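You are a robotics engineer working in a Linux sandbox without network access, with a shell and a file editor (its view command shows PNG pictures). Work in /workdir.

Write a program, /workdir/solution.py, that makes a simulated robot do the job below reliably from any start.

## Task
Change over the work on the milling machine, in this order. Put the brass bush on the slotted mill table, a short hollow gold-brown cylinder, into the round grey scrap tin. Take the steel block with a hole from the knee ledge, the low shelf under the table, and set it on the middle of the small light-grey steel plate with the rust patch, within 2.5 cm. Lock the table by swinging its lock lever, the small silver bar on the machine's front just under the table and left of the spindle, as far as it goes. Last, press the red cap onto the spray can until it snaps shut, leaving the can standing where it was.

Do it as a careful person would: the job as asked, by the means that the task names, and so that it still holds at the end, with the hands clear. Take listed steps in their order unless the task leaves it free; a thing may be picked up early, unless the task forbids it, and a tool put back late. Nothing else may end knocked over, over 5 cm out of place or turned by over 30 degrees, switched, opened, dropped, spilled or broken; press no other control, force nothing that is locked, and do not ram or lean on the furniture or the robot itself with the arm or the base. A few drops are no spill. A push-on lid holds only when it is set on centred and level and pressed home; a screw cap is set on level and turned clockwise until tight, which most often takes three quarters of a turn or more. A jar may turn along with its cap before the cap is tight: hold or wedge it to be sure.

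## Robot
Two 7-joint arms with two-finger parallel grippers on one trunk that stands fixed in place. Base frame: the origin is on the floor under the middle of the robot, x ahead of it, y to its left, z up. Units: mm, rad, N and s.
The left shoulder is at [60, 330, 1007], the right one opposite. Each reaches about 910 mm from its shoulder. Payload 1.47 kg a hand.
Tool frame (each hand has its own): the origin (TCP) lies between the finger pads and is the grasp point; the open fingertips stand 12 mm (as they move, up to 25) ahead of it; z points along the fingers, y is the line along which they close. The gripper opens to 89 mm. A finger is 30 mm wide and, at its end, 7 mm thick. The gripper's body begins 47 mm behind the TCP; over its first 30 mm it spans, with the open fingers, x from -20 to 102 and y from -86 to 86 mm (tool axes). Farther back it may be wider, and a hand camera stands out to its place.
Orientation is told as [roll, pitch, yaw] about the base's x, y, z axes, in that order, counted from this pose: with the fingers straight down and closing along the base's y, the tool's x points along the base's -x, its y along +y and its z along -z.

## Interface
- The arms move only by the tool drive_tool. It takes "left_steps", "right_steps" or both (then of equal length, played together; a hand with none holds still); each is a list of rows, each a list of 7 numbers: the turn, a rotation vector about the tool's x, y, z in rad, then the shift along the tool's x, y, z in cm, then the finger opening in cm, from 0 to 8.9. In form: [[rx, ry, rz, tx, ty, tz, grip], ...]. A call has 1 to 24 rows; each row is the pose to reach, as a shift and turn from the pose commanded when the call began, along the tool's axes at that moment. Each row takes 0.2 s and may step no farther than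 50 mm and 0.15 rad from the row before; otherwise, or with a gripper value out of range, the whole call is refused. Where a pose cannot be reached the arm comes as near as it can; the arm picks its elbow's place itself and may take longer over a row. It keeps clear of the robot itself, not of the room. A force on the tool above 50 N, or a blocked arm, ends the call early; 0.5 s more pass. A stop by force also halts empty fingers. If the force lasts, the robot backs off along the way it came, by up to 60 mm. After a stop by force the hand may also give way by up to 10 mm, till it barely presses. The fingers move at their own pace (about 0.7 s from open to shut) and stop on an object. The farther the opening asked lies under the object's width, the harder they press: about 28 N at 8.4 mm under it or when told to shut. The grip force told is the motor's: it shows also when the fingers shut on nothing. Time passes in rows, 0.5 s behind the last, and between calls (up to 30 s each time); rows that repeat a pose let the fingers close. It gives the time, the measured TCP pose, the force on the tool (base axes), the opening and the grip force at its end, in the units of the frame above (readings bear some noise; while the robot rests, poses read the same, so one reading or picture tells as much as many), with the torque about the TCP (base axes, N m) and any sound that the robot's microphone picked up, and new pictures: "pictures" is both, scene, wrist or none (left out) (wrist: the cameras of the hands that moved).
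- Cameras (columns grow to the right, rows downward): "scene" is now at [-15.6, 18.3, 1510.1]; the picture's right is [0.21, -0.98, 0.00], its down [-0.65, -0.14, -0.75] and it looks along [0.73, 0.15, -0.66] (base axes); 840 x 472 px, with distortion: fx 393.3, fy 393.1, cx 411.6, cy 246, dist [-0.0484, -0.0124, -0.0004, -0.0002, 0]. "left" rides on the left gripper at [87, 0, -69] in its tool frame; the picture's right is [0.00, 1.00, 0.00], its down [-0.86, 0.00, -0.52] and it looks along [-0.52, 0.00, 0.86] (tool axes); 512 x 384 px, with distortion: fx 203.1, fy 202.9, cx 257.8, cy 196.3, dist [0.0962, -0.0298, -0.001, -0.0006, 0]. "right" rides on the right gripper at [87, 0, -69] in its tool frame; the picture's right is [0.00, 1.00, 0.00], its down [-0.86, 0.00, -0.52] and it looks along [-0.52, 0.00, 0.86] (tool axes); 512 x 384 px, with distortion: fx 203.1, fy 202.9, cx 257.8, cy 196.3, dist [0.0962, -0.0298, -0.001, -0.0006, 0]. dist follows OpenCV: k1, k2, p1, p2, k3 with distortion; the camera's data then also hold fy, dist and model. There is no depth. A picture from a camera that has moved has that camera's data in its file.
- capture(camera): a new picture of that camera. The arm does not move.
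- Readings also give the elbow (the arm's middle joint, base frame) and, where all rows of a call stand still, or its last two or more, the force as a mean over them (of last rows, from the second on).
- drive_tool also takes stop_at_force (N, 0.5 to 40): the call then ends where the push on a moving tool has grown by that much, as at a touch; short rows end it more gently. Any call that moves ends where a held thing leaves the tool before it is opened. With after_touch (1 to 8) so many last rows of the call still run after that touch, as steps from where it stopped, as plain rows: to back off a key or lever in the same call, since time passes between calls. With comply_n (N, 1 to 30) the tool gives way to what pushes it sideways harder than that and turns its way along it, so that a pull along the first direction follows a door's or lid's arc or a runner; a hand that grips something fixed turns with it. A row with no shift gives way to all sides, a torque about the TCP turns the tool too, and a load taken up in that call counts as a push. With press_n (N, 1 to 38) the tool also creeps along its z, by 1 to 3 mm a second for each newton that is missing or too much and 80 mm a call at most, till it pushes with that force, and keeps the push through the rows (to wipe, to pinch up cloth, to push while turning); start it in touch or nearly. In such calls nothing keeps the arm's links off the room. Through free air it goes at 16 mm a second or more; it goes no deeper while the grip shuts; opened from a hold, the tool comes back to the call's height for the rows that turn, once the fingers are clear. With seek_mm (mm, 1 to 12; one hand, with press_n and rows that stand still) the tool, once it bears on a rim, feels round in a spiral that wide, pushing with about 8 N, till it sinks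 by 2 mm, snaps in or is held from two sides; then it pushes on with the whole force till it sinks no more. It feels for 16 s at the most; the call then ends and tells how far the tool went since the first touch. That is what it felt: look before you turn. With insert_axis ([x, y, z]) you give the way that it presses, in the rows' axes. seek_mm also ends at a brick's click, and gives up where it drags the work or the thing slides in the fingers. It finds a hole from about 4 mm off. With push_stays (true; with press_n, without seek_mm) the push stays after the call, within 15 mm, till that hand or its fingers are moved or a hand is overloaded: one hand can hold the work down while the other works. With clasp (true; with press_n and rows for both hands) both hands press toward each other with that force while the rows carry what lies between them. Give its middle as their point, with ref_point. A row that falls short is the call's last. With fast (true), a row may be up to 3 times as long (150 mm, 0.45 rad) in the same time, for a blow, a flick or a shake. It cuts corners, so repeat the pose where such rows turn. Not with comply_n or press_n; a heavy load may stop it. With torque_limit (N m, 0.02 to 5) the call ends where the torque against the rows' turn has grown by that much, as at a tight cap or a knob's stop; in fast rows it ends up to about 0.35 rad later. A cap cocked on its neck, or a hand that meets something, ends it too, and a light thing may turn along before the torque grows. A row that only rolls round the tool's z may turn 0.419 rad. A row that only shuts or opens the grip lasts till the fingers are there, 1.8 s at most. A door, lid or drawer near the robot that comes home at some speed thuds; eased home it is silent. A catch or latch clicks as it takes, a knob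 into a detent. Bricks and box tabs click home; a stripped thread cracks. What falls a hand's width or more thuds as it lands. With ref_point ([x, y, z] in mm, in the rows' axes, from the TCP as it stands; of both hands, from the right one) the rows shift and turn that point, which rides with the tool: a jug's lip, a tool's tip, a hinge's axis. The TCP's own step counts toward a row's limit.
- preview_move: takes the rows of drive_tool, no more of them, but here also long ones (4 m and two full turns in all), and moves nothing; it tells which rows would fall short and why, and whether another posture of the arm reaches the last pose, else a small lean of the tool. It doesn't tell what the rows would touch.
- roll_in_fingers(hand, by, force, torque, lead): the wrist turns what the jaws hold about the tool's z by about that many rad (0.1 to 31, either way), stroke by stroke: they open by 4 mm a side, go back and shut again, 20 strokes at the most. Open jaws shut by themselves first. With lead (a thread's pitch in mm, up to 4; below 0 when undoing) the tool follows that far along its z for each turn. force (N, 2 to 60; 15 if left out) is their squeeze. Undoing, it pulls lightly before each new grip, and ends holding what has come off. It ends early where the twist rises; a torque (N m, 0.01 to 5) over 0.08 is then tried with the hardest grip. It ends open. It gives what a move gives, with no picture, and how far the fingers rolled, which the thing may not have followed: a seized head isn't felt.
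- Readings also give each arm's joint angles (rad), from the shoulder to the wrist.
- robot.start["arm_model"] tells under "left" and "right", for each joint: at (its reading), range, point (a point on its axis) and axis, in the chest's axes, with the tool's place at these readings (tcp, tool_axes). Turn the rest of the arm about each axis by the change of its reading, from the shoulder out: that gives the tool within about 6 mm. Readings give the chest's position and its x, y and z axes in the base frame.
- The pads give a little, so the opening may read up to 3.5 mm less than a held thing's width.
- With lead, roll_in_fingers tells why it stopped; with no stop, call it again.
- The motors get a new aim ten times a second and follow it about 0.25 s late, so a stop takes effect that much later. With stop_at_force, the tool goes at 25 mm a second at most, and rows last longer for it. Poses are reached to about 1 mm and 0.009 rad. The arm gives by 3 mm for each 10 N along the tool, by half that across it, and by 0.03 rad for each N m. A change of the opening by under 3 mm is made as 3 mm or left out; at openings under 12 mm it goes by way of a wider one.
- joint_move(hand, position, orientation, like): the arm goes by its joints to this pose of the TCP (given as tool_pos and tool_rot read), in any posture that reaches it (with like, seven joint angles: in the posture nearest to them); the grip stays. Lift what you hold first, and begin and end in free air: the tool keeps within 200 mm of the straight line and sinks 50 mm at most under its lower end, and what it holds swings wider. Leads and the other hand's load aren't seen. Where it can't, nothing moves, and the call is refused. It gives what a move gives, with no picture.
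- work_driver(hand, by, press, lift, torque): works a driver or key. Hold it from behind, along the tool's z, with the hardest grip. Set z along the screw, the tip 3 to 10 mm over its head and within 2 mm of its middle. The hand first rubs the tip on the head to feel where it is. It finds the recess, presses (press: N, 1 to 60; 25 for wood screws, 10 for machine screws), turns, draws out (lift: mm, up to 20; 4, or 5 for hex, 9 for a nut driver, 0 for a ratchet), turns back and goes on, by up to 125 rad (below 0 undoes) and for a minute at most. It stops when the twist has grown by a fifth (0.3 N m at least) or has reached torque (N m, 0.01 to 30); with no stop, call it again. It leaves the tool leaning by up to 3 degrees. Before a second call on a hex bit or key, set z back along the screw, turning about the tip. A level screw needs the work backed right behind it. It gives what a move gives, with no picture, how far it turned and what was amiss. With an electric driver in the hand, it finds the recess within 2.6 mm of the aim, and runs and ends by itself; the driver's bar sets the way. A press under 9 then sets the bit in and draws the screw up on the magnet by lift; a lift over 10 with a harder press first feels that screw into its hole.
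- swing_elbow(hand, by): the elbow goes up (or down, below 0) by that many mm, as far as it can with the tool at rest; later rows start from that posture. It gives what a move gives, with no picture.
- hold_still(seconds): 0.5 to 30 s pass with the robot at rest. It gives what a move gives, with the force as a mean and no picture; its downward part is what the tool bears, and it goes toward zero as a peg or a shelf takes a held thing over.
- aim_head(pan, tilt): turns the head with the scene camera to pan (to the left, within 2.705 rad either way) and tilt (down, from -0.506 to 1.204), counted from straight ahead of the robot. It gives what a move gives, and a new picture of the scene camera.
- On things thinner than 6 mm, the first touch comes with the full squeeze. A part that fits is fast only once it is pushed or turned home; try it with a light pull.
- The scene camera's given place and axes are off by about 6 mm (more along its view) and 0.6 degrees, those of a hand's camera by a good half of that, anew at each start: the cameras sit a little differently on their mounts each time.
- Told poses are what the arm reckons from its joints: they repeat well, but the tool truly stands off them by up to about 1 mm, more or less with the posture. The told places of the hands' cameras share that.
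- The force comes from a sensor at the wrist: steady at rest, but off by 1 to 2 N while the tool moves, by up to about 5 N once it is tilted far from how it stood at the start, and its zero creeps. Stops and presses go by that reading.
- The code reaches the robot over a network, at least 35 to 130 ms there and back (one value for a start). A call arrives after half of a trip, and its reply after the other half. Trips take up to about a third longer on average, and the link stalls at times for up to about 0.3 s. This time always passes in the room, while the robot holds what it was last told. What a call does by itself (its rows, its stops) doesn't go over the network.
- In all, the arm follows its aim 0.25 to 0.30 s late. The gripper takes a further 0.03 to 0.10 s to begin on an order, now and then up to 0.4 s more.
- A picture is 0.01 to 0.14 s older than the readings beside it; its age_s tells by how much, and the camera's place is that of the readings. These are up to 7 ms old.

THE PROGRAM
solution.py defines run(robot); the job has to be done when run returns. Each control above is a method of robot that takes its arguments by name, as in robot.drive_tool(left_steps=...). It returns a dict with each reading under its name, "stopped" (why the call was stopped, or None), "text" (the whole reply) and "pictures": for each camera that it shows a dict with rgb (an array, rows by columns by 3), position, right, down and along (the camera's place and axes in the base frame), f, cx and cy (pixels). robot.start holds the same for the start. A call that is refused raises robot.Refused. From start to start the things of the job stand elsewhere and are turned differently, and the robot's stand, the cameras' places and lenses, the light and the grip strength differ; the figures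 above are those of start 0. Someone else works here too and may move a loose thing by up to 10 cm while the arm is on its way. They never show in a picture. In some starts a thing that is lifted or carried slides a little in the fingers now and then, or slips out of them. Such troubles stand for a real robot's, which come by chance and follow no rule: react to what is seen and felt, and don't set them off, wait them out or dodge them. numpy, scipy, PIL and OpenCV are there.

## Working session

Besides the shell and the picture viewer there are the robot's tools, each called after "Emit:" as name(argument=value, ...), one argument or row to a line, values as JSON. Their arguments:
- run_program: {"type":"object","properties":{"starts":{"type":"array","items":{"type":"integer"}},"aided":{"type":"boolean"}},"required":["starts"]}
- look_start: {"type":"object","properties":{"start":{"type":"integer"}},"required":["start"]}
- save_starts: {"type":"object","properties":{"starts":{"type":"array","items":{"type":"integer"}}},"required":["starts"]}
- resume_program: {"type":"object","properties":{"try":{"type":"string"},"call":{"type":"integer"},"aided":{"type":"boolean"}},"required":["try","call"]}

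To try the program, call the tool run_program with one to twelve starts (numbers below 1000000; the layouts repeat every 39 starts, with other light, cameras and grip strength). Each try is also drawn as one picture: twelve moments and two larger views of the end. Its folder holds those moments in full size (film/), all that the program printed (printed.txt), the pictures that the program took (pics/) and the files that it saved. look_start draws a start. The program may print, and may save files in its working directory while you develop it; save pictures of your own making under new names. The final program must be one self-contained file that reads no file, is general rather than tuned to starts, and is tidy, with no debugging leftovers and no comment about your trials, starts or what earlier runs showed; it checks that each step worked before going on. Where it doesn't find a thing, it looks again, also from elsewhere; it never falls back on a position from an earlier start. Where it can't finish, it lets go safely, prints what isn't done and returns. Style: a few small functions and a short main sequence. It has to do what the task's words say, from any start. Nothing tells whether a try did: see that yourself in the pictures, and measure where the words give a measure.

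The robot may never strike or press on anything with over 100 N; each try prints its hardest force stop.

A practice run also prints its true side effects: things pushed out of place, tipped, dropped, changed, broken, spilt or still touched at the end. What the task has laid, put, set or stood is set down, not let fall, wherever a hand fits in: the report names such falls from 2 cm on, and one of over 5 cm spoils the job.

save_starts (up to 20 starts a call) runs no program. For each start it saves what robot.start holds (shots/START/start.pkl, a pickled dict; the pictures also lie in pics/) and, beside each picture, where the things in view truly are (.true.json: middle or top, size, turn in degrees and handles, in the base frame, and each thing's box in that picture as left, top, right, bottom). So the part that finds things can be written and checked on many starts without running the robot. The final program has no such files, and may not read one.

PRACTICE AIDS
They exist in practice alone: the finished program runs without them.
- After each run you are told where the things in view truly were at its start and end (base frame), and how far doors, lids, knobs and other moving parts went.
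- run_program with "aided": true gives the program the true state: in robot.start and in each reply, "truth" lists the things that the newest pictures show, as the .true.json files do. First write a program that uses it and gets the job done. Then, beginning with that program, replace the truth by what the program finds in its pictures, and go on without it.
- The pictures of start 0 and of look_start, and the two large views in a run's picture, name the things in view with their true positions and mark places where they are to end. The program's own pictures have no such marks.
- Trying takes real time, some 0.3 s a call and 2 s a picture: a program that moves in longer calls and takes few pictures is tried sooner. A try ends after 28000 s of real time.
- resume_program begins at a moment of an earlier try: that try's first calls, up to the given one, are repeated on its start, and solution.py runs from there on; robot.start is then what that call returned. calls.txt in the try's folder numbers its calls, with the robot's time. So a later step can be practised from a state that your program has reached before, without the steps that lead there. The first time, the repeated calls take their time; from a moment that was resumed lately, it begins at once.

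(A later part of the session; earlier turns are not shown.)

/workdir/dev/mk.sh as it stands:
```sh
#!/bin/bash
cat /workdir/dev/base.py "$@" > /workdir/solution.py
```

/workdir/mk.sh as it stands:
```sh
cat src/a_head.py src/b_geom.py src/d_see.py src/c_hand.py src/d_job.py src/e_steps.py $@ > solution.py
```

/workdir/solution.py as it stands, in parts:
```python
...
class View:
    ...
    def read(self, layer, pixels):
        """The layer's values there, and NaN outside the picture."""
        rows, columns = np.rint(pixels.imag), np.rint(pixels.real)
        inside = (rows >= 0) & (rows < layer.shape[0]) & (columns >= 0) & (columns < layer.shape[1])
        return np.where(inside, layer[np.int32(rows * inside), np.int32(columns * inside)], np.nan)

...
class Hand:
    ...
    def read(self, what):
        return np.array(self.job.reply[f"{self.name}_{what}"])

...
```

```bash
cd /workdir && sh mk.sh && wc -l solution.py && awk 'length>120' solution.py | head && python -m pyflakes solution.py 2>&1 | head; sed -n 1,330p solution.py
```

```text
969 solution.py
python3.13: No module named pyflakes
"""Change over the work on the milling machine: bush into the tin, block onto the plate, lock the table, cap the can.

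Places are in the machine's frame, which is found in the first pictures: origin on the floor under the spindle,
x into the machine, y to its left, z up, in mm. A thing's place is (x, y, height of its top, turn).
"""
import contextlib
import itertools
import math
from dataclasses import dataclass, replace
from functools import cached_property

import cv2
import numpy as np
from scipy.spatial.transform import Rotation
from scipy.stats import gmean

UP = np.array([0.0, 0.0, 1.0])
TOOL_AT_ZERO = np.diag([-1.0, 1.0, -1.0])
OPEN = 89.0
ATTEMPTS = 5

# The machine's build.
TABLE_Z, LEDGE_Z = 940.0, 728.0
CLEAR_Z = 1070.0  # above the low things on the table
PORCH_X = -240.0  # free space in front of the table
SHAFT_Y = 124.0  # where the hand goes up and down there, so that what it lifts stays over a bare part of the ledge
LEVER_PIVOT = np.array([-155.0, 145.0, 815.0])
LEVER_TRAVEL = math.radians(70)

# Where a hand goes to look over the table and the ledge.
LEFT, MIDDLE, RIGHT = (PORCH_X, 260, 1150), (PORCH_X, 30, 1150), (PORCH_X, -220, 1200)
FAR_LEFT, FAR_RIGHT = (PORCH_X, 380, 1120), (PORCH_X, -320, 1230)
LEDGE, LEDGE_RIGHT = (PORCH_X, SHAFT_Y, 960), (PORCH_X - 30, 30, 900)

# What the arms keep clear of, as boxes with rounded corners: x from, to, y from, to, z from, to, radius.
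MACHINE = [
    (-177, 120, -445, 490, 882, 940, 0),        # table
    (-130, 80, -530, -460, 770, 985, 0),        # handwheels
    (-130, 80, 505, 600, 770, 985, 0),
    (-140, 120, -275, 266, 740, 882, 0),        # saddle
    (-195, -140, -212, -192, 790, 845, 0),      # saddle lock lever
    (-277, 120, -168, 164, 0, 728, 0),          # knee
    (-390, -277, -90, 90, 0, 690, 0),           # its handwheel
    (-260, -195, -140, 0, 728, 762, 0),         # air gun
    (-110, 60, -72, 95, 940, 965, 0),           # fixture, its clamps and studs
    (-10, 45, -160, 165, 940, 995, 0),
    (15, 15, 124, 124, 940, 1045, 12),
    (15, 15, -112, -112, 940, 1045, 12),
    (0, 0, 0, 0, 1025, 1090, 18),               # cutter and spindle
    (0, 0, 0, 0, 1085, 1400, 78),
    (-174, 400, -120, 100, 1380, 2100, 0),      # head
    (190, 500, -120, 120, 0, 2100, 0),          # column
    (-100, -15, -160, -70, 1310, 1400, 0),      # quill lock lever
    (25, 25, -240, -120, 1403, 1477, 37),       # feed lever
    (-70, 25, -340, -260, 1440, 1560, 10),
    (-290, -70, -510, -330, 1520, 1750, 10),
    (-105, -105, 175, 175, 1405, 1650, 80),     # lamp
    (-1600, -235, -1400, -520, 0, 1000, 0),     # bench and what stands on it
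]
# The robot's own platform and mast, its shoulders, and its arms when they are parked, in the base frame.
TRUNK = [(-150, 175, -440, 440, 0, 745, 0), (-60, -60, 0, 0, 0, 1650, 50)]
SHOULDERS = [(60, 60, 330, 330, 0, 1085, 80), (60, 60, -330, -330, 0, 1085, 80)]
PARKED = {"left": [(20, 60, 240, 330, 1085, 1400, 70), (60, 220, 330, 720, 1120, 1400, 70)],
          "right": [(20, 60, -330, -240, 1085, 1400, 70), (60, 220, -720, -330, 1120, 1400, 70)]}


class Failed(Exception):
    """A step, or one attempt at it, did not work."""


# ---------------------------------------------------------------- geometry

def about_z(angle):
    return Rotation.from_rotvec(UP * angle).as_matrix()


def wrap(angle, period):
    return (angle + period / 2) % period - period / 2


def aim(heading, tilt):
    """Tool axes with the fingers leaning forward by tilt along heading, and the camera on top."""
    return Rotation.from_euler("ZYZ", [heading, math.pi - tilt, math.pi]).as_matrix()


def tips_ahead(opening):
    """How far the fingertips, which swing on links, stand ahead of the TCP."""
    return math.sqrt(55 ** 2 - (opening / 2 - 9) ** 2) - 30


def hand_balls(opening):
    """Balls (x, y, z, radius) in the tool frame that cover the hand; the fingers count as thin."""
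    half, tip = opening / 2, tips_ahead(opening)
    balls = [(92, 0, -78, 27), (60, 0, -105, 14), (0, 0, -140, 44), (0, 0, -190, 46), (0, 0, -245, 54)]
    for side in (1, -1):
        balls += [(x, side * (half + 4), tip - back, 0) for x in (-9, 9) for back in (6, 32)]
        balls += [(0, side * (half + 24), tip - 62, 18), (0, side * (half / 2 + 46), -65, 18),
                  (0, side * 22, -68, 22), (0, side * 14, -100, 36)]
    return np.array(balls, float)


def room_to(boxes, centres, radii):
    """The smallest gap between boxes and each set of balls."""
    boxes = np.array(boxes, float)
    at = centres[:, :, None, :]
    out = np.maximum(np.maximum(boxes[:, 0:6:2] - at, at - boxes[:, 1:6:2]), 0)
    level = np.maximum(np.hypot(out[..., 0], out[..., 1]) - boxes[:, 6], 0)
    gap = np.hypot(level, out[..., 2])
    return (np.where(gap > 0, gap, -5).min(2) - radii).min(1)


class Arm:
    """Kinematics of one arm in the machine's frame, for many postures at once."""

    def __init__(self, start, name, frame):
        model, chest = start["arm_model"][name], np.array(start["chest position"])
        self.frame = frame
        self.rest = np.array(model["at"])
        self.points = frame.point(np.array(model["point"]) + chest)
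        self.axes = np.array(model["axis"]) @ frame.axes
        self.tcp = frame.point(np.array(model["tcp"]) + chest)
        self.tool = frame.axes.T @ np.array(model["tool_axes"]).T
        self.low, self.high = np.array(model["range"]).T
        self.low[3] = 0.42  # the elbow is straight here
        self.shoulder = self.points[0]
        self.body = TRUNK + PARKED["right" if name == "left" else "left"]

    def forward(self, joints):
        turn, shift = np.tile(np.eye(3), (len(joints), 1, 1)), np.zeros((len(joints), 3))
        points, axes = [], []
        for point, axis, angle in zip(self.points, self.axes, (joints - self.rest).T):
            points.append(turn @ point + shift)
            axes.append(turn @ axis)
            turn = turn @ Rotation.from_rotvec(np.outer(angle, axis)).as_matrix()
            shift = points[-1] - turn @ point
        return turn @ self.tcp + shift, turn @ self.tool, np.stack(points, 1), np.stack(axes, 1)

    def inverse(self, joints, places, turns, rounds):
        """Least-motion steps toward the poses, as the robot takes them; also the miss in mm."""
        for left in range(rounds, -1, -1):
            tcp, tool, points, axes = self.forward(joints)
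            miss = np.hstack([(places - tcp) / 300, Rotation.from_matrix(turns @ tool.transpose(0, 2, 1)).as_rotvec()])
            if not left:
                return joints, 300 * np.linalg.norm(miss, axis=1)
            slope = np.concatenate([np.cross(axes, tcp[:, None] - points) / 300, axes], 2)
            pull = np.linalg.solve(slope.transpose(0, 2, 1) @ slope + 1e-3 * np.eye(6), miss[..., None])
            step = (slope @ pull)[..., 0]
            joints = np.clip(joints + step / np.maximum(1, abs(step).max(1, keepdims=True) / 0.3), self.low, self.high)

    def elbow_up(self, places, turns, lean):
        """Postures for the poses with the elbow up, leaning sideways by about lean."""
        wrist = places - 247 * turns[:, :, 2] - self.shoulder
        joints = np.tile([0, -0.2, 0, 1.9, 0, 0.8, 0.0], (len(places), 1))
        joints[:, 0] = (np.arctan2(wrist[:, 1], wrist[:, 0]) + self.frame.yaw + lean) * self.axes[0, 2]
        joints[:, 2] = -lean * self.axes[0, 2]
        return self.inverse(joints, places, turns, 25)[0]

    def posture(self, heading, lean, elbow, wrist):
        return np.array([(heading + self.frame.yaw) * self.axes[0, 2], lean, 0, elbow, 0, wrist, 0])

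    def way(self, start, goal, boxes, variant=0):
        """Postures from start to goal in short hops: direct if there is room, else with the hand drawn in."""
        hands = self.forward(np.array([start, goal]))[0] - self.shoulder
        first, last = (self.posture(math.atan2(y, x), -0.75, 2.15, 1.8) for x, y, _ in hands)
        plain = np.array([[start, one, two, goal] for one in (start, first, last) for two in (first, last, goal)])
        varied = np.tile(plain, (8, 1, 1))
        varied[:, 1:3] += np.random.default_rng(variant).normal(0, 0.2, (len(varied), 2, 7))
        ways = np.clip(varied if variant else np.vstack([plain, varied]), self.low, self.high)
        passed = np.linspace(ways[:, :-1], ways[:, 1:], 11, axis=2)[:, :, 1:]
        rooms = self.room(passed.reshape(-1, 7), OPEN, boxes).reshape(len(ways), -1)
        lengths = np.linalg.norm(np.diff(ways, axis=1), axis=2)
        price = (np.repeat(lengths, 10, 1) * (1 + (np.maximum(55 - rooms, 0) / 15) ** 3)).sum(1)
        price[-len(varied):] *= 1.3
        if rooms[price.argmin()].min() < 3:
            return None
        hops = [np.linspace(a, b, 2 + int(abs(b - a)[:6].max()))[1:]
                for a, b in itertools.pairwise(ways[price.argmin()]) if abs(b - a).max() > 0.01]
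        return np.vstack(hops or [goal])

    def room(self, joints, opening, boxes):
        """The smallest gap between each posture and the boxes or the rest of the robot."""
        tcp, tool, points, _ = self.forward(joints)
        balls = hand_balls(opening)
        hand = np.concatenate([tcp[:, None] + balls[:, :3] @ tool.transpose(0, 2, 1), points[:, 5:6]], 1)
        radii = np.append(balls[:, 3], 62)
        links = np.stack([points[:, 3] + share * (points[:, 5] - points[:, 3]) for share in (0, 0.3, 0.65)], 1)
        return np.min([room_to(boxes, hand, radii), room_to(boxes, links, 72),
                       room_to(self.body + SHOULDERS, self.frame.to_base(hand), radii),
                       room_to(self.body, self.frame.to_base(links), 72)], 0)

    def trace(self, joints, routes, boxes):
        """Follow routes of (place, axes, opening); gives the least room (mm) and joint slack (rad) on each."""
        room, slack = np.full(len(joints), np.inf), np.full(len(joints), np.inf)
        for leg in zip(*routes):
            places, turns, openings = (np.array(part) for part in zip(*leg))
            tcp, tool, _, _ = self.forward(joints)
            swing = Rotation.from_matrix(turns @ tool.transpose(0, 2, 1)).as_rotvec()
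            count = 1 + int(max(np.linalg.norm(places - tcp, axis=1).max() / 40, abs(swing).max() / 0.2))
            for share in np.arange(1, count + 1) / count:
                joints, miss = self.inverse(joints, tcp + share * (places - tcp),
                                            Rotation.from_rotvec(share * swing).as_matrix() @ tool, 3)
                room = np.minimum(room, self.room(joints, openings[0], boxes))
                free = np.minimum(joints - self.low, self.high - joints).min(1)
                slack = np.minimum(slack, np.where(miss < 2, free, -1))
        return room, slack


class Frame:
    """Where the machine stands in the base frame."""

    def __init__(self, x=0.0, y=0.0, yaw=0.0):
        self.origin, self.yaw, self.axes = np.array([x, y, 0.0]), yaw, about_z(yaw)

    def point(self, in_base):
        return (in_base - self.origin) @ self.axes

    def to_base(self, point):
        return point @ self.axes.T + self.origin



# ---------------------------------------------------------------- seeing

class View:
    """A picture made ready for matching: undistorted, with its brightness, tints and edge directions."""

    def __init__(self, picture, frame, eye_error=0, cast=0):
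        lens = np.array([[picture["f"], 0, picture["cx"]], [0, picture["fy"], picture["cy"]], [0, 0, 1]])
        twice = np.diag([2, 2, 1]) @ lens
        height, width, _ = picture["rgb"].shape
        maps = cv2.initUndistortRectifyMap(lens, np.array(picture["dist"]), None, twice, (2 * width, 2 * height), 5)
        rgb = cv2.remap(np.float32(picture["rgb"]), *maps, cv2.INTER_LINEAR, borderValue=[np.nan] * 3)
        logs = np.log(cv2.GaussianBlur(rgb, (9, 9), 1.4) + 8)
        slope = cv2.Sobel(logs, -1, 1, 0) + 1j * cv2.Sobel(logs, -1, 0, 1)
        busy = cv2.GaussianBlur(np.nan_to_num(abs(slope) ** 2).sum(2), (0, 0), 5)
        edge = np.nan_to_num(slope ** 2).sum(2) / (busy + 0.02)
        self.edge = edge * (1 / (abs(edge) + 0.7))  # its phase is twice the direction across the edge
        self.light = logs.mean(2)
        self.tint = logs[..., 0] - logs[..., 1] + 1j * (logs[..., 1] - logs[..., 2]) - cast
        self.eye = frame.point(np.array(picture["position"])) + eye_error
        self.matrix = np.float32(twice @ np.array([picture[axis] for axis in ("right", "down", "along")]) @ frame.axes)

    def pixels(self, points):
        """Column + i row of each point."""
        u, v, depth = np.moveaxis(np.float32(points - self.eye) @ self.matrix.T, -1, 0)
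        return (u + 1j * v) / np.maximum(depth, 1e-3)

    def read(self, layer, pixels):
        """The layer's values there, and NaN outside the picture."""
        rows, columns = np.rint(pixels.imag), np.rint(pixels.real)
        inside = (rows >= 0) & (rows < layer.shape[0]) & (columns >= 0) & (columns < layer.shape[1])
        return np.where(inside, layer[np.int32(rows * inside), np.int32(columns * inside)], np.nan)

    def edge_fit(self, strokes):
        """How well edges in the picture run along each set of short strokes, from -1 to 1."""
        ends = self.pixels(strokes)
        along = ends[..., 1] - ends[..., 0] + 1e-6
        fit = -(self.read(self.edge, ends.mean(-1)) * along.conj() / along).real
        return np.nan_to_num(fit).mean(-1)

    def contrast_fit(self, pairs):
        """How well the first points of each set of pairs are lighter than the second, from -1 to 1."""
        light = self.read(self.light, self.pixels(pairs))
        return np.nan_to_num(np.tanh(1.5 * (light[..., 0] - light[..., 1]))).mean(-1)

    def tint_fit(self, points, tint):
        """How well each set of points shows a tint (redness, its spread, yellowness, its spread), from 0 to 1."""
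        seen = self.read(self.tint, self.pixels(points))
        off = ((seen.real - tint[0]) / tint[1]) ** 2 + ((seen.imag - tint[2]) / tint[3]) ** 2
        return np.nan_to_num(1 / (1 + off ** 2)).mean(-1)


def strokes(*corners, count):
    """Short strokes, as pairs of points, along the straight lines through the corners."""
    points = np.vstack([np.linspace(a, b, count + 1)[:-1] for a, b in itertools.pairwise(corners)] + [corners[-1]])
    return np.stack([points[:-1], points[1:]], 1)


def ring(radius, depth, count=24, arc=math.pi):
    """Strokes round a level circle under a thing's top; an arc is the part that faces the camera."""
    return strokes(*[(radius * math.cos(a), radius * math.sin(a), -depth) for a in np.linspace(-arc, arc, count + 1)],
                   count=1)


def mirrored(line, axis):
    return np.vstack([line, line * np.where(np.arange(3) == axis, -1, 1)])


def sides(half_x, half_y, count):
    """The two pairs of opposite sides of a rectangle."""
    return [mirrored(strokes((-half_x, half_y, 0), (half_x, half_y, 0), count=count), 1),
            mirrored(strokes((half_x, -half_y, 0), (half_x, half_y, 0), count=count), 0)]


@dataclass
class Kind:
    """What a thing looks like, from the middle of its top."""
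    width: float
    height: float
    period: float   # of its symmetry; 0 if it is round
    least: float    # fit that counts as a sighting
    grounds: list   # x from, to, y from, to and z of what it may stand on
    lines: list     # sets of strokes, each of which has to show as edges
    faces: list     # (strokes, tint) that have to show; the first does not depend on the turn
    barrel: float = 0  # the radius of a round thing that lies on its side

    def placed(self, view, poses, points):
        """The points for each pose; a round thing is turned about its axis to face the camera."""
        centres = poses[:, :3] - UP * self.barrel
        x, y, z = (view.eye - centres).T
        turn = poses[:, 3] if self.period else np.arctan2(y, x)
        roll = np.arctan2(x * np.cos(turn) + y * np.sin(turn), z) * bool(self.barrel)
        axes = np.float32(Rotation.from_euler("zy", np.stack([-turn, -roll], 1)).as_matrix())
        placed = np.float32(points.reshape(-1, 3) + UP * self.barrel) @ axes + np.float32(centres[:, None])
        return placed.reshape(len(poses), *points.shape)

    def tint_fits(self, view, poses):
        return (view.tint_fit(self.placed(view, poses, points[:, 0]), tint) for points, tint in self.faces)

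    def fit(self, view, poses):
        edges = [view.edge_fit(self.placed(view, poses, line)) for line in self.lines]
        return gmean(np.maximum(edges, 0.01)) * gmean(np.array(list(self.tint_fits(view, poses))) + 0.05)


BRASS, RUST, RED = (0.23, 0.11, 0.52, 0.28), (0.26, 0.2, 0.2, 0.18), (1, 0.5, 0.11, 0.2)
STEEL, OLIVE, CREAM = (-0.01, 0.07, -0.04, 0.08), (0.014, 0.045, 0.148, 0.045), (0.04, 0.07, 0.09, 0.09)
ON_TABLE, ON_PLATE, ON_CAN = ((-170, 110, -400, 450, z) for z in (TABLE_Z, TABLE_Z + 16, TABLE_Z + 130))
ON_LEDGE = (-277, -150, -168, 164, LEDGE_Z)
KINDS = {
    "cap": Kind(66, 46, 0, 0.18, [ON_TABLE, ON_CAN], [np.vstack([ring(31, 3, 32), ring(33, 46, 12, 1.3)])],
```

```bash
cd /workdir && sed -n 330,660p solution.py
```

```text
    "cap": Kind(66, 46, 0, 0.18, [ON_TABLE, ON_CAN], [np.vstack([ring(31, 3, 32), ring(33, 46, 12, 1.3)])],
                [(np.vstack([ring(27, 1, 8), ring(32, 15, 6, 1.2), ring(32, 38, 6, 1.2)]), RED)]),
    "can": Kind(66, 161, 0, 0.14, [ON_TABLE],
                [np.vstack([ring(8, 2, 10), ring(13, 10, 8), ring(16, 12, 8), ring(32, 34, 32),
                            mirrored(strokes((4, 32, -40), (4, 32, -150), count=8), 1)])],
                [(np.vstack([ring(3, 0, 4), ring(22, 24, 8)]), CREAM), (ring(32.5, 155, 8, 0.9), RED)]),
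    "bush": Kind(42, 45, 0, 0.28, [ON_TABLE, ON_PLATE], [ring(21, 2), ring(13.8, 1)], [(ring(17, 0, 12), BRASS)]),
    "tin": Kind(86, 60, 0, 0.34, [ON_TABLE], [ring(42, 0, 48)],
                [(np.vstack([ring(37, 0, 16), ring(38, 25, 12)]), OLIVE)]),
    "plate": Kind(140, 16, math.pi, 0.32, [ON_TABLE], sides(70, 50, 12),
                  [(np.vstack([ring(12, 0, 3), ring(24, 0, 12) * [1.5, 1, 1]]), RUST),
                   (np.vstack(sides(65, 45, 6)), STEEL)]),
    "block": Kind(42, 36, math.pi / 2, 0.37, [ON_LEDGE, ON_TABLE, ON_PLATE], [*sides(20, 20, 8), ring(5.8, 2, 16)],
                  [(ring(16, 0, 12), STEEL)]),
}
# How a thing may lie after it has slipped from the fingers: upside down, or on its side.
TUMBLED = {"bush": [
    Kind(42, 45, 0, 0.3, [ON_TABLE, ON_PLATE], [np.vstack([ring(21, 0), ring(21, 44, 6, 1.2)])],
         [(np.vstack([ring(17, 0, 10), ring(7, 0, 4)]), BRASS)]),
    Kind(45, 42, math.pi, 0.3, [ON_TABLE, ON_PLATE],
         [mirrored(strokes((21, -20, -21), (21, 20, -21), count=12), 0),
          mirrored(ring(21, 0, 12, 1.4)[..., [1, 2, 0]] + (0, 22, -21), 1)], [(ring(16, 3, 12), BRASS)], barrel=21),
]}


def grid(*axes):
    return np.stack(np.meshgrid(*axes), -1).reshape(-1, len(axes))


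def best_pose(fit, poses, steps):
    """The best fitting pose and its fit: the best of the given poses are improved in ever finer steps."""
    nudges = np.unique(grid(*[(-step, 0, step) for step in steps]), axis=0)
    for share, keep in ((0.6, 60), (0.4, 20), (0.25, 6), (0.15, 3), (0.1, 1), (0, 1)):
        fits = np.concatenate([fit(part) for part in np.array_split(poses, 1 + len(poses) // 4000)])
        poses = (poses[np.argsort(-fits)[:keep], None] + share * nudges).reshape(-1, len(steps))
    return poses[0], fits.max()


def find(view, kind):
    """Where in the picture's reach the thing stands best, and how well it fits there."""
    spots = np.vstack([grid(np.arange(x0, x1, 3), np.arange(y0, y1, 3), z + kind.height, 0)
                       for x0, x1, y0, y1, z in kind.grounds])
    spots = spots[(np.linalg.norm(spots[:, :3] - view.eye, axis=1) < 480) & (spots[:, 2] < view.eye[2] - 50)]
    spots = spots[next(kind.tint_fits(view, spots)) > 0.25] if len(spots) else spots
    if not len(spots):
        return None, 0
    poses = spots[:, None] + np.outer(np.arange(0, kind.period or 0.1, 0.175), [0, 0, 0, 1])
    return best_pose(lambda poses: kind.fit(view, poses), poses.reshape(-1, 4), (3, 3, 0, 0.15 * bool(kind.period)))


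def find_held(view, kind, hand):
    """Where the top of the thing is between the fingers, which may squash a round one, and how well it fits there."""
    places = hand.place + grid(np.arange(-24, 25, 2), 0, np.arange(-18, 35, 2)) @ hand.axes.T
    turns = math.atan2(hand.axes[0, 1], -hand.axes[1, 1]) + np.arange(0, kind.period or 0.1, math.pi / 2)
    poses = np.vstack([np.insert(places, 3, turn, axis=1) for turn in turns])
    if not kind.period:
        squash = [1, min(1, hand.read("gripper_width") / kind.width), 1]
        kind = replace(kind, period=math.pi, lines=[line * squash for line in kind.lines])
    return best_pose(lambda poses: kind.fit(view, poses), poses, (2, 2, 2, 0))


def calibrate(view, hand):
    """By how a hand's camera shows the open grey fingers: how far it sits off its told place, and its colour cast."""
    outline = mirrored(np.vstack([
        strokes((15, 52.7, -25), (15, 51.3, 9), count=12), strokes((15, 45, 11), (15, 51.3, 11), count=4),
        strokes((11, 44.5, 11), (-11, 44.5, 11), count=6), strokes((-15, 44.5, 7), (-15, 44.5, -23), count=10),
        ring(3.8, 0, 12)[..., ::-1] + (17, 52.6, -35.4)]), 1)
    error, _ = best_pose(lambda errors: view.edge_fit((outline - errors[:, None, None]) @ hand.axes.T + hand.place),
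                         grid(*[np.arange(-14.0, 15)] * 3), (1, 1, 1))
    grey = mirrored(grid(15, np.arange(47, 51), np.arange(-22, 5)), 1)
    return error, np.nanmean(view.read(view.tint, view.pixels((grey - error) @ hand.axes.T + hand.place)))


def border(start, end, lighter, count):
    """Pairs of points, the lighter one first, on both sides of a straight border."""
    across = np.multiply.outer([[1, -1], [0.4, -0.4]], lighter)
    return (np.linspace(start, end, count)[:, None, None] + across).reshape(-1, 2, 3)


MACHINE_MARKS = np.vstack([
    border((-162.5, -370, TABLE_Z), (-162.5, 400, TABLE_Z), (-7, 0, 0), 16),    # the table's front rim and gutter
    border((-181, -420, TABLE_Z), (-181, 460, TABLE_Z), (7, 0, 0), 10),
    *[border((x + side, -360, TABLE_Z), (x + side, 390, TABLE_Z), (side, 0, 0), 6)  # its slots
      for x in (-152.5, -95, -30, 33) for side in (6.5, -6.5)],
    *[border((-140, y, TABLE_Z), (80, y, TABLE_Z), (0, side, 0), 6)             # the pockets at its ends
      for y, side in ((452, 16), (403, -16), (-378, 12))],
    border((-180, 120, LEDGE_Z), (-150, 120, LEDGE_Z), (0, -16, 0), 4),         # the cover of the knee's ways
    border((-180, -146, LEDGE_Z), (-150, -146, LEDGE_Z), (0, 16, 0), 4),
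    border((-161, 135, 815), (-161, 135, 815), (0, -9, 0), 3),                  # the ends of the lock lever
    border((-169, 81, 815), (-169, 81, 815), (0, 9, 0), 3),
])


def find_machine(views):
    """The machine's frame and its fit, from views in the base frame: the robot's stand is sought across the slots,
    then along them."""
    def fit(stands):
        axes = np.float32(Rotation.from_rotvec(np.outer(-stands[:, 3], UP)).as_matrix())
        marks = np.float32(MACHINE_MARKS.reshape(-1, 3) - stands[:, None, :3]) @ axes
        return np.mean([view.contrast_fit(marks.reshape(len(stands), -1, 2, 3)) for view in views], 0)

    stand, quality = np.zeros(4), 0
    for _ in range(2):
        across = grid(np.arange(-1000, -500, 4), stand[1], 0, np.arange(-1.3, 1.3, 0.015))
        stand, _ = best_pose(fit, across, (4, 0, 0, 0.015))
        along = stand + grid(np.arange(-70, 71, 4), np.arange(-300, 300, 6), 0, 0)
        stand, quality = best_pose(fit, along, (4, 8, 0, 0.01))
    return Frame(*-(about_z(stand[3]) @ stand[:3])[:2], stand[3]), quality


BAR_ENDS = np.array([(-1, -5, 1.5), (-14, -62, 2)])  # from the lever's pivot, while it is open
BAR_MARKS = np.vstack([border((-46, side, 0), (-3, side, 0), (0, -0.7 * side, 0), 8) for side in (4.5, -4.5)]
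                      + [border((0, -2, 0), (0, 2, 0), (-3.5, 0, 0), 5)])  # along and across the bar, from its tip


def find_lever(view):
    """The lever's pivot and angle, and how well its bright bar fits there."""
    def fit(poses):
        turn = Rotation.from_rotvec(np.outer(poses[:, 3], [1, 0, 0]))
        root, tip = (poses[:, :3] + turn.apply(end) for end in BAR_ENDS)
        axes = np.stack([tip - root, np.cross(tip - root, tip - view.eye), tip], 1)
        axes /= np.linalg.norm(axes, axis=2, keepdims=True)
        return view.contrast_fit(BAR_MARKS @ axes[:, None] + tip[:, None, None])

    poses = grid(np.arange(-14, 15, 2), np.arange(-18, 19, 2), 0, np.arange(-0.1, 1.4, 0.05)) + [*LEVER_PIVOT, 0]
    return best_pose(fit, poses, (2, 2, 0, 0.05))

# ---------------------------------------------------------------- moving

class Hand:
    """One arm with its gripper and camera, commanded in the machine's frame."""

    def __init__(self, job, name):
        self.job, self.robot, self.name = job, job.robot, name
        self.opening, self.parked, self.trail = OPEN, False, []
        self.eye_error, self.cast = calibrate(View(self.robot.start["pictures"][name], job.frame), self)

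    @cached_property
    def arm(self):
        return Arm(self.robot.start, self.name, self.job.frame)

    def view(self):
        picture = self.robot.capture(camera=self.name)["pictures"][self.name]
        return View(picture, self.job.frame, self.axes @ self.eye_error, self.cast)

    def views(self):
        """A view from here, then others from farther back."""
        yield self.view()
        for _ in range(2):
            self.move(self.place - [35, 0, 0])
            yield self.view()

    def read(self, what):
        return np.array(self.job.reply[f"{self.name}_{what}"])

    @property
    def place(self):
        return self.job.frame.point(self.read("tool_pos"))

    @property
    def axes(self):
        return self.job.frame.axes.T @ Rotation.from_euler("xyz", self.read("tool_rot")).as_matrix() @ TOOL_AT_ZERO

    @property
    def force(self):
        return self.read("ft_force") @ self.job.frame.axes

    @property
    def holding(self):
        return self.opening == 0 and self.read("gripper_width") > 20

    def bearing(self, place):
        return math.atan2(*(place[:2] - self.arm.shoulder[:2])[::-1])

    def drive(self, poses, **limits):
        """One call through the poses; gives why it stopped early, or None."""
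        place, axes = self.place, self.axes
        rows = [[*Rotation.from_matrix(axes.T @ turn).as_rotvec().tolist(), *((to - place) @ axes / 10).tolist(),
                 self.opening / 10] for to, turn in poses]
        self.job.reply = self.robot.drive_tool(**{self.name + "_steps": rows}, **limits)
        self.job.heard += "".join(line for line in self.job.reply["text"].splitlines() if line.startswith("heard"))
        return self.job.reply["stopped"]

    def line(self, place, axes=None, step=30.0, **limits):
        """Go straight, easing in and out; gives why it stopped early, or None."""
        start, turn = self.place, self.axes
        swing = Rotation.from_matrix(turn.T @ (turn if axes is None else axes)).as_rotvec()
        count = math.ceil(1.57 * max(np.linalg.norm(place - start) / step, np.linalg.norm(swing) / 0.13, 0.1))
        poses = [(start + share * (place - start), turn @ Rotation.from_rotvec(share * swing).as_matrix())
                 for share in (1 - np.cos(np.arange(1, count + 1) / count * math.pi)) / 2]
        for first in range(0, count, 24):
            stopped = self.drive(poses[first:first + 24], **limits)
            if stopped:
                return stopped
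        return None

    def move(self, place, axes=None, **how):
        self.trail.append((self.place, self.axes))
        stopped = self.line(place, axes, **how)
        if stopped or np.linalg.norm(self.place - place) > 6:
            raise Failed(f"the {self.name} hand did not get through ({stopped or 'out of reach'})")

    def follow(self, route, **how):
        for place, axes, _ in route:
            self.move(place, axes, **how)

    def hop(self, joints):
        frame, (place, axes, _, _) = self.job.frame, self.arm.forward(joints[None])
        angles = Rotation.from_matrix(frame.axes @ axes[0] @ TOOL_AT_ZERO).as_euler("xyz")
        self.job.reply = self.robot.joint_move(hand=self.name, position=frame.to_base(place[0]).tolist(),
                                               orientation=angles.tolist(), like=joints.tolist())
        if self.job.reply["stopped"]:
            raise Failed(f"the {self.name} arm was stopped ({self.job.reply['stopped']})")

    def swing(self, goal):
        """Go by the joints into a posture, by another way if the robot refuses one; tells whether there was a way."""
        for variant in range(4):
            way = self.arm.way(self.read("joint angles"), goal, self.job.boxes(), variant)
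            if way is not None:
                with contextlib.suppress(self.robot.Refused):
                    for joints in way:
                        self.hop(joints)
                    return True
        return False

    def park(self):
        """Turn the arm out to its own side, clear of the work and of the other arm."""
        posture = self.arm.posture(1.25 if self.name == "left" else -1.25, -0.35, 1.9, 1.65)
        self.parked = self.parked or self.swing(posture)
        if not self.parked:
            raise Failed(f"no free way to park the {self.name} arm")

    def grip(self, opening):
        self.opening = opening
        self.drive([(self.place, self.axes)] * 4)
        return float(self.read("gripper_width"))


def costs(hand, options, joints, boxes):
    """The price of each (preference, route): low with room to spare and slack in the joints, endless if blocked."""
    room, slack = hand.arm.trace(joints, [route for _, route in options], boxes)
    price = np.array([preference for preference, _ in options])
    price = price + 0.1 * np.maximum(20 - room, 0) ** 2 + 150 * np.maximum(0.45 - slack, 0) ** 2
    return np.where((room > 1) & (slack > 0.03), price, np.inf)


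def best_from_here(hand, options, boxes):
    """The best of the routes for a hand that goes on from its present posture."""
    price = costs(hand, options, np.tile(hand.read("joint angles"), (len(options), 1)), boxes)
    if np.isinf(price.min()):
        raise Failed("no free way on from here")
    return options[price.argmin()][1]


def begin_best(hands, options_for, boxes):
    """Choose a hand, a posture and a route; park the other hand and bring this one to the route's start."""
    choices = []
    for hand in hands:
        options, leans = zip(*itertools.product(options_for(hand), (-0.7, 0, 0.7)))
        places, turns, _ = (np.array(part) for part in zip(*[route[0] for _, route in options]))
        joints = hand.arm.elbow_up(places, turns, np.array(leans))
        price = costs(hand, options, joints, boxes) + 2 * np.abs(leans) + abs(joints[:, 4]) + 1.5 * hand.parked
        choices += [(price[i], hand, options[i][1], joints[i]) for i in np.argsort(price)[:3] if np.isfinite(price[i])]
    for _, hand, route, joints in sorted(choices, key=lambda choice: choice[0]):
        for other in hands:
            if other is not hand:
                other.park()
        hand.parked = False
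        if hand.swing(joints):
            return hand, route
    raise Failed("neither hand has a free way there")


class Job:
    """The robot's last readings, the machine's frame, and where and which way up each thing was last seen."""

    def __init__(self, robot):
        self.robot, self.reply, self.frame = robot, robot.start, Frame()
        self.seen, self.kinds, self.touched, self.heard = {}, dict(KINDS), set(), ""
        self.hands = [Hand(self, name) for name in ("left", "right")]

    def box(self, name, cut=0):
        x, y, top, _ = self.seen[name]
        return x, x, y, y, top - self.kinds[name].height, top - cut, self.kinds[name].width / 2

    def boxes(self, errand=None):
        """What is in the way; on an errand not its thing, nor the part of its target that the hand works at."""
        cuts = {errand.thing: math.inf, errand.target: errand.overlap} if errand else {}
        return MACHINE + [self.box(name, cuts.get(name, 0)) for name in self.seen
                          if cuts.get(name, 0) < KINDS[name].height]

    def spot(self, view, name):
        """Note where the view shows the thing, if it does; half the fit will do where it was last seen."""
        sightings, tumbled = [], TUMBLED.get(name, []) if name in self.touched else []
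        for kind in [KINDS[name], *tumbled]:
            pose, fit = find(view, kind)
            stayed = name in self.seen and fit > 0 and np.linalg.norm((pose - self.seen[name])[:3]) < 12
            if fit > kind.least / (2 if stayed else 1):
                sightings.append((fit / kind.least, pose, kind))
        if sightings:
            _, self.seen[name], self.kinds[name] = max(sightings, key=lambda sighting: sighting[0])
        return bool(sightings)

    def scan(self, hand, names):
        """Which of the things, and of the bulky ones not seen so far, the hand's camera shows."""
        view = hand.view()
        found = {name for name in names | {"tin", "plate", "can", "cap"} - set(self.seen) if self.spot(view, name)}
        if "cap" in found and self.seen["cap"][2] > TABLE_Z + KINDS["can"].height:
            self.seen["can"] = self.seen["cap"] - [0, 0, CAP.rest, 0]
            found.add("can")
        return found

    def look(self, hand, name):
        """See the thing afresh from close by; gives how far it is from where it was last seen."""
        before = self.seen[name]
        for view in hand.views():
            if self.spot(view, name):
                return np.linalg.norm((self.seen[name] - before)[:3])
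        raise Failed(f"the {name} is not where it was")


# ---------------------------------------------------------------- carrying

@dataclass
class Errand:
    """How a thing is taken and set down on its target."""
    thing: str
    target: str
    grips: list         # tilt of the hand in degrees and depth under the thing's top, best first
    gape: float         # of the fingers on the way to it
    play: float         # by how much they open beyond its width to let go
```

```bash
cd /workdir && sed -n 660,969p solution.py
```

```text
    play: float         # by how much they open beyond its width to let go
    carry: float        # height of the thing's top on the way
    rest: float         # height of its top over the target's when it is down
    overlap: float      # how far the hand reaches down past the target's top
    within: float       # how near the target's middle it has to end
    stand_off: float    # from where the camera sees the target past the thing
    views: tuple        # from where to look for both


BUSH = Errand("bush", "tin", [(15, 20), (22, 19), (30, 14), (15, 10), (22, 10), (38, 8)], gape=70, play=5,
              carry=1062, rest=-3, overlap=60, within=28, stand_off=25, views=(LEFT, FAR_LEFT, MIDDLE, RIGHT))
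BLOCK = Errand("block", "plate", [(tilt, 9) for tilt in (35, 45, 55, 63, 72)], gape=62, play=20, carry=1030,
               rest=36, overlap=0, within=17, stand_off=135, views=(LEFT, LEDGE, LEDGE_RIGHT, FAR_LEFT, MIDDLE))
CAP = Errand("cap", "can", [(tilt, 14) for tilt in (42, 50, 34, 58)], gape=OPEN, play=23, carry=1162,
             rest=15, overlap=35, within=5, stand_off=95, views=(RIGHT, FAR_RIGHT, MIDDLE, LEFT))


def view_routes(place):
    best = 55 if place[2] > 1000 else 40
    for heading, tilt in itertools.product((0, -0.4, 0.4, -0.8, 0.8), (best, best - 10, best - 20, best + 10)):
        pose = np.array(place, float), aim(heading, math.radians(tilt)), OPEN
        yield 8 * abs(heading) + abs(best - tilt) / 4, [pose]


def scan_from(job, place, names):
    """Which of the things are seen from that place; none if no hand gets there."""
    with contextlib.suppress(Failed):
        hand, _ = begin_best(job.hands, lambda hand: view_routes(place), job.boxes())
        hand.grip(OPEN)
        return job.scan(hand, names)
    return set()


def is_home(job, errand):
    """Look from one place after another till the thing and its target are both seen; is it on the target's middle?"""
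    missing = {errand.thing, errand.target}
    for place in errand.views:
        missing -= scan_from(job, place, missing)
        if not missing:
            x, y, z, _ = job.seen[errand.thing] - job.seen[errand.target]
            return math.hypot(x, y) < errand.within and abs(z - errand.rest) < 20
    raise Failed("did not find the " + " and the ".join(sorted(missing)))


def way_in(place, height):
    """Corners of the way from the porch to a place: across the table, or down past its edge."""
    if place[2] > TABLE_Z:
        return [np.array([PORCH_X, place[1], height]), np.array([place[0], place[1], height]), place]
    return [np.array([PORCH_X, SHAFT_Y, height]), np.array([PORCH_X, SHAFT_Y, place[2]]), place]


def level(direction):
    return direction - UP * direction[2]


def put_routes(job, hand, errand, axes, hold):
    """Routes (look, above, down, clear) that keep the thing level; hold is its top's middle in the tool frame."""
    goal, width = job.seen[errand.target][:3] + UP * errand.rest, job.kinds[errand.thing].width
    for off in (0, -0.5, 0.5):
        turn = aim(hand.bearing(goal) + off, math.acos(-axes[2, 2]))
        down = goal - turn @ hold
        above = down + UP * (errand.carry - goal[2])
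        look = above - errand.stand_off * about_z(hand.bearing(goal) + off)[:, 0]
        clear = down + UP * max(60, CLEAR_Z - down[2])
        yield 4 * abs(off), [(look, turn, width), (above, turn, width),
                             (down, turn, width + errand.play), (clear, turn, width + errand.play)]


def grasp_headings(hand, spot, period):
    """(Price, heading) near the hand's bearing, square to a thing's sides or so nearly that it will follow."""
    bearing = hand.bearing(spot)
    if not period:
        return [(4 * abs(off), bearing + off) for off in np.arange(-5, 6) * 0.3]
    squares = wrap(spot[3] - bearing, math.pi / 2) + np.array([-1, 0, 1]) * math.pi / 2
    return [(4 * abs(off + skew) + 40 * abs(skew), bearing + off + skew)
            for off in squares for skew in (0, -0.2, 0.2) if abs(off + skew) < 1.7]


def fetch_routes(job, hand, errand):
    """Routes from the porch to the hover (third pose), the grasp, up to carrying height and on to the target."""
    spot, kind = job.seen[errand.thing], job.kinds[errand.thing]
    headings = grasp_headings(hand, spot, kind.period)
    for (rank, (tilt, depth)), (price, heading) in itertools.product(enumerate(errand.grips), headings):
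        axes = aim(heading, math.radians(tilt))
        hold = depth * axes[2] + [0, 0, tips_ahead(kind.width) - 13]
        grasp = spot[:3] - axes @ hold
        height = grasp[2] + errand.carry - spot[2]
        route = [(place, axes, errand.gape)
                 for place in way_in(grasp + 58 * UP - 35 * level(axes[:, 2]), height + 25) + [grasp]]
        route += [(place, axes, kind.width) for place in way_in(grasp + 18 * UP, height)[::-1]]
        if spot[2] > TABLE_Z:
            route[-1] = route[-2]
        balls = hand_balls(errand.gape)
        beside = room_to([job.box(errand.target)], grasp + balls[None, :, :3] @ axes.T, balls[:, 3])[0]
        for extra, rest in put_routes(job, hand, errand, axes, hold):
            yield 1.5 * rank + price + max(8 - beside, 0) ** 2 + extra, route + rest


def fetch(job, errand):
    """Take the thing, looking at it afresh from just above, and lift it; gives the hand."""
    hand, route = begin_best(job.hands, lambda hand: fetch_routes(job, hand, errand), job.boxes(errand))
    hand.grip(errand.gape)
    hand.follow(route[1:3])
    for _ in range(ATTEMPTS):
        moved = job.look(hand, errand.thing)
        route = best_from_here(hand, [(price, route[2:]) for price, route in fetch_routes(job, hand, errand)],
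                               job.boxes(errand))
        hand.follow(route[:1])
        if moved < 12:
            break
    job.touched.add(errand.thing)
    hand.follow(route[1:2], stop_at_force=8)
    width = hand.grip(0)
    if not 0.7 < width / job.kinds[errand.thing].width < 1.2:
        hand.grip(errand.gape)
        raise Failed(f"the fingers shut to {width:.0f} mm, not on the {errand.thing}")
    hand.trail = []
    hand.follow(route[2:5])
    return hand


def hold_of(hand, errand):
    """Where the middle of the held thing's top is, in the tool frame."""
    kind = hand.job.kinds[errand.thing]
    pose, fit = find_held(hand.view(), kind, hand)
    if not hand.holding or fit < kind.least / 2:
        raise Failed(f"the {errand.thing} is not in the fingers as it was taken")
    return (pose[:3] - hand.place) @ hand.axes


def lower(job, hand, errand):
    """Carry the held thing over its target, looking at both afresh, and lower it till it bears."""
    hold = hold_of(hand, errand)
    for _ in range(ATTEMPTS):
        route = best_from_here(hand, list(put_routes(job, hand, errand, hand.axes, hold)), job.boxes(errand))
        hand.follow(route[:1])
        if job.look(hand, errand.target) < 12:
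            break
    hold = hold_of(hand, errand)
    _, above, (down, axes, _), _ = next(put_routes(job, hand, errand, hand.axes, hold))[1]
    hand.follow([above])
    touched = hand.line(down - 30 * UP, axes, step=5, stop_at_force=3)
    if not touched or not hand.holding or hand.place[2] > down[2] + 16:
        raise Failed(f"the {errand.thing} did not come to rest on the {errand.target}")


def let_go(hand, opening):
    hand.grip(min(opening, OPEN))
    hand.line(hand.place + 60 * UP, step=15)


def withdraw(hand):
    """Rise above the things on the table; from under it, come out to the porch first."""
    place = hand.place
    if place[2] < CLEAR_Z:
        corners = way_in(place, CLEAR_Z)
        for corner in corners[1:2] if place[2] > TABLE_Z else corners[1::-1]:
            hand.move(corner)


def recover(hand):
    """After a mishap: set what is still held back where it came from, and get clear."""
    if hand.holding and hand.trail:
        (place, axes), *back = hand.trail
        for pose in back[::-1]:
            hand.line(*pose)
        hand.line(place - 8 * UP, axes, step=5, stop_at_force=4)
    if hand.holding:
        let_go(hand, hand.read("gripper_width") + 20)
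    withdraw(hand)


def press_shut(job, hand):
    """Press the held cap down bit by bit till it is heard to snap; then ease off."""
    for _ in range(12):
        if "snap" in job.heard or hand.force[2] > 32 or hand.line(hand.place - 4 * UP, step=2):
            break
    if "snap" not in job.heard:
        raise Failed("the cap did not snap shut")
    hand.line(hand.place + UP * 0.7 * hand.force[2], step=4)


def bring(job, errand):
    """Take the thing to its target, leave it there, and see that it stays."""
    hand = fetch(job, errand)
    lower(job, hand, errand)
    if errand is CAP:
        press_shut(job, hand)
    let_go(hand, job.kinds[errand.thing].width + errand.play)
    job.seen[errand.thing] = job.seen[errand.target] + [0, 0, errand.rest, 0]
    withdraw(hand)
    if not is_home(job, errand):
        raise Failed(f"the {errand.thing} is off the middle of the {errand.target}")


# ---------------------------------------------------------------- the steps

def find_work(job):
    """Find the machine in the hands' pictures, from higher up if need be, and the tall things on its table."""
    for _ in range(ATTEMPTS):
        frame, fit = find_machine([hand.view() for hand in job.hands])
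        if fit > 0.25:
            job.frame = frame
            return scan_from(job, RIGHT, set())
        for hand in job.hands:
            hand.line(hand.place + [-10, 0, 20])
    raise Failed("did not find the milling machine")


def scrap_bush(job):
    if not is_home(job, BUSH):
        bring(job, BUSH)


def set_block(job):
    if not is_home(job, BLOCK):
        bring(job, BLOCK)


def cap_can(job):
    if not (is_home(job, CAP) and "snap" in job.heard):
        job.heard = ""
        bring(job, CAP)


def see_lever(hand):
    """The lever's pivot and angle."""
    for view in hand.views():
        pose, fit = find_lever(view)
        if fit > 0.55:
            return pose[:3], pose[3]
    raise Failed("did not find the lever")


def lever_strokes(pivot, axes):
    """TCP places for two strokes of the shut fingers: down on the bar while it goes lightly, then,
    for leverage where it gets stiff, with their side against its very end."""
    def stroke(angles, reach, finger):
        return [pivot + Rotation.from_rotvec([angle, 0, 0]).apply([-14, -reach, 4.5]) - axes @ finger
                for angle in angles]
    return stroke(np.linspace(-0.2, 0.88, 7), 50, [-15, -7, 13]), stroke((0.8, LEVER_TRAVEL), 61, [-1, -9, 13])


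def lever_routes(pivot):
    for heading, tilt in itertools.product((0, -0.3, 0.3), (74, 66)):
        axes = aim(heading, math.radians(tilt))
        light, stiff = lever_strokes(pivot, axes)
        places = way_in(light[0] - [75, 0, 0], 1060) + light[::3] + stiff
        yield 10 * abs(heading) + (74 - tilt) / 4, [(place, axes, 0) for place in places]


def push_home(hand, way, firm, most):
    """Push harder bit by bit, straight along way, till a firm push gains no more ground; then ease off."""
    free = hand.force
    for _ in range(45):
        before, push = hand.place, free - hand.force
        stopped = hand.line(before + 3.3 * way - 0.3 * (push - (push @ way) * way))
        push = free - hand.force
        if stopped or push @ way > most or (push @ way > firm and (hand.place - before) @ way < 0.2):
            break
    hand.line(hand.place - 0.6 * push)


def lock_table(job):
    """Swing the lever round till it gives no more, and see that it stands at its stop."""
    hand, route = begin_best(job.hands, lambda hand: lever_routes(LEVER_PIVOT), job.boxes())
    hand.grip(0)
    hand.follow(route[1:3])
    axes = route[0][1]
    light, stiff = lever_strokes(see_lever(hand)[0], axes)
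    hand.move(light[0], axes, stop_at_force=8)
    beside = stiff[0] - [0, 12, 0]
    for place in [*light[1:], beside + 14 * UP, beside]:
        hand.line(place, axes)
    push_home(hand, np.array([0, 0.92, -0.39]), firm=33, most=43)
    hand.line(beside, axes)
    hand.move(route[2][0] - 20 * UP, axes)
    if see_lever(hand)[1] < LEVER_TRAVEL - 0.07:
        raise Failed("the lever is short of its stop")
    withdraw(hand)


def attempt(job, step):
    """Try a step a few times, starting from a fresh look each time; tells whether it worked."""
    for _ in range(ATTEMPTS):
        try:
            step(job)
            return True
        except (Failed, job.robot.Refused) as trouble:
            print(f"{step.__name__}: {trouble}")
        for hand in job.hands:
            with contextlib.suppress(Failed, job.robot.Refused):
                recover(hand)
    return False


def park(job):
    for hand in job.hands:
        hand.park()


def run(robot):
    steps = [(scrap_bush, "bush into the tin"), (set_block, "block onto the plate"),
             (lock_table, "lock the table"), (cap_can, "cap onto the can")]
    job = Job(robot)
    if attempt(job, find_work):
        while steps and attempt(job, steps[0][0]):
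            steps.pop(0)
        attempt(job, park)
    print("Not done: " + "; ".join(words for _, words in steps) if steps else "All done.")
```

```bash
cd /workdir && python - <<'E'
import re,glob
for f in ["a_head","b_geom","d_see","c_hand","d_job","e_steps"]:
    p=f"src/{f}.py"; s=open(p).read().strip("\n")+"\n"
    if f!="a_head": s="\n\n"+s
    open(p,"w").write(s)
E
sh mk.sh && python - <<'E'
import ast,re
s=open('/workdir/solution.py').read()
print(len(s.splitlines()), 'triple blanks', len(re.findall(r'\n\n\n\n',s)))
t=ast.parse(s)
defs=set()
for n in ast.walk(t):
    if isinstance(n,(ast.FunctionDef,ast.ClassDef)): defs.add(n.name)
    if isinstance(n,ast.Name) and isinstance(n.ctx,ast.Store) and n.id.isupper(): defs.add(n.id)
    if isinstance(n,ast.alias): defs.add((n.asname or n.name).split('.')[0])
for d in sorted(defs):
    if len(re.findall(r'\b'+re.escape(d)+r'\b',s))<2: print('once',d)
print('truth' in s, 'open(' in s, 'print(' , s.count('print('))
E
grep -n -B3 -A2 '^# -----' solution.py | head -60; md5sum solution.py; cp solution.py final_v1.py
```

```text
969 triple blanks 0
False False print( 2
68-    """A step, or one attempt at it, did not work."""
69-
70-
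71:# ---------------------------------------------------------------- geometry
72-
73-def about_z(angle):
--
218-        return point @ self.axes.T + self.origin
219-
220-
221:# ---------------------------------------------------------------- seeing
222-
223-class View:
--
454-    return best_pose(fit, poses, (2, 2, 0, 0.05))
455-
456-
457:# ---------------------------------------------------------------- moving
458-
459-class Hand:
--
648-        raise Failed(f"the {name} is not where it was")
649-
650-
651:# ---------------------------------------------------------------- carrying
652-
653-@dataclass
--
852-        raise Failed(f"the {errand.thing} is off the middle of the {errand.target}")
853-
854-
855:# ---------------------------------------------------------------- the steps
856-
857-def find_work(job):
fa54c96a4ea6a0cc84791c5ff9aea240  solution.py
```

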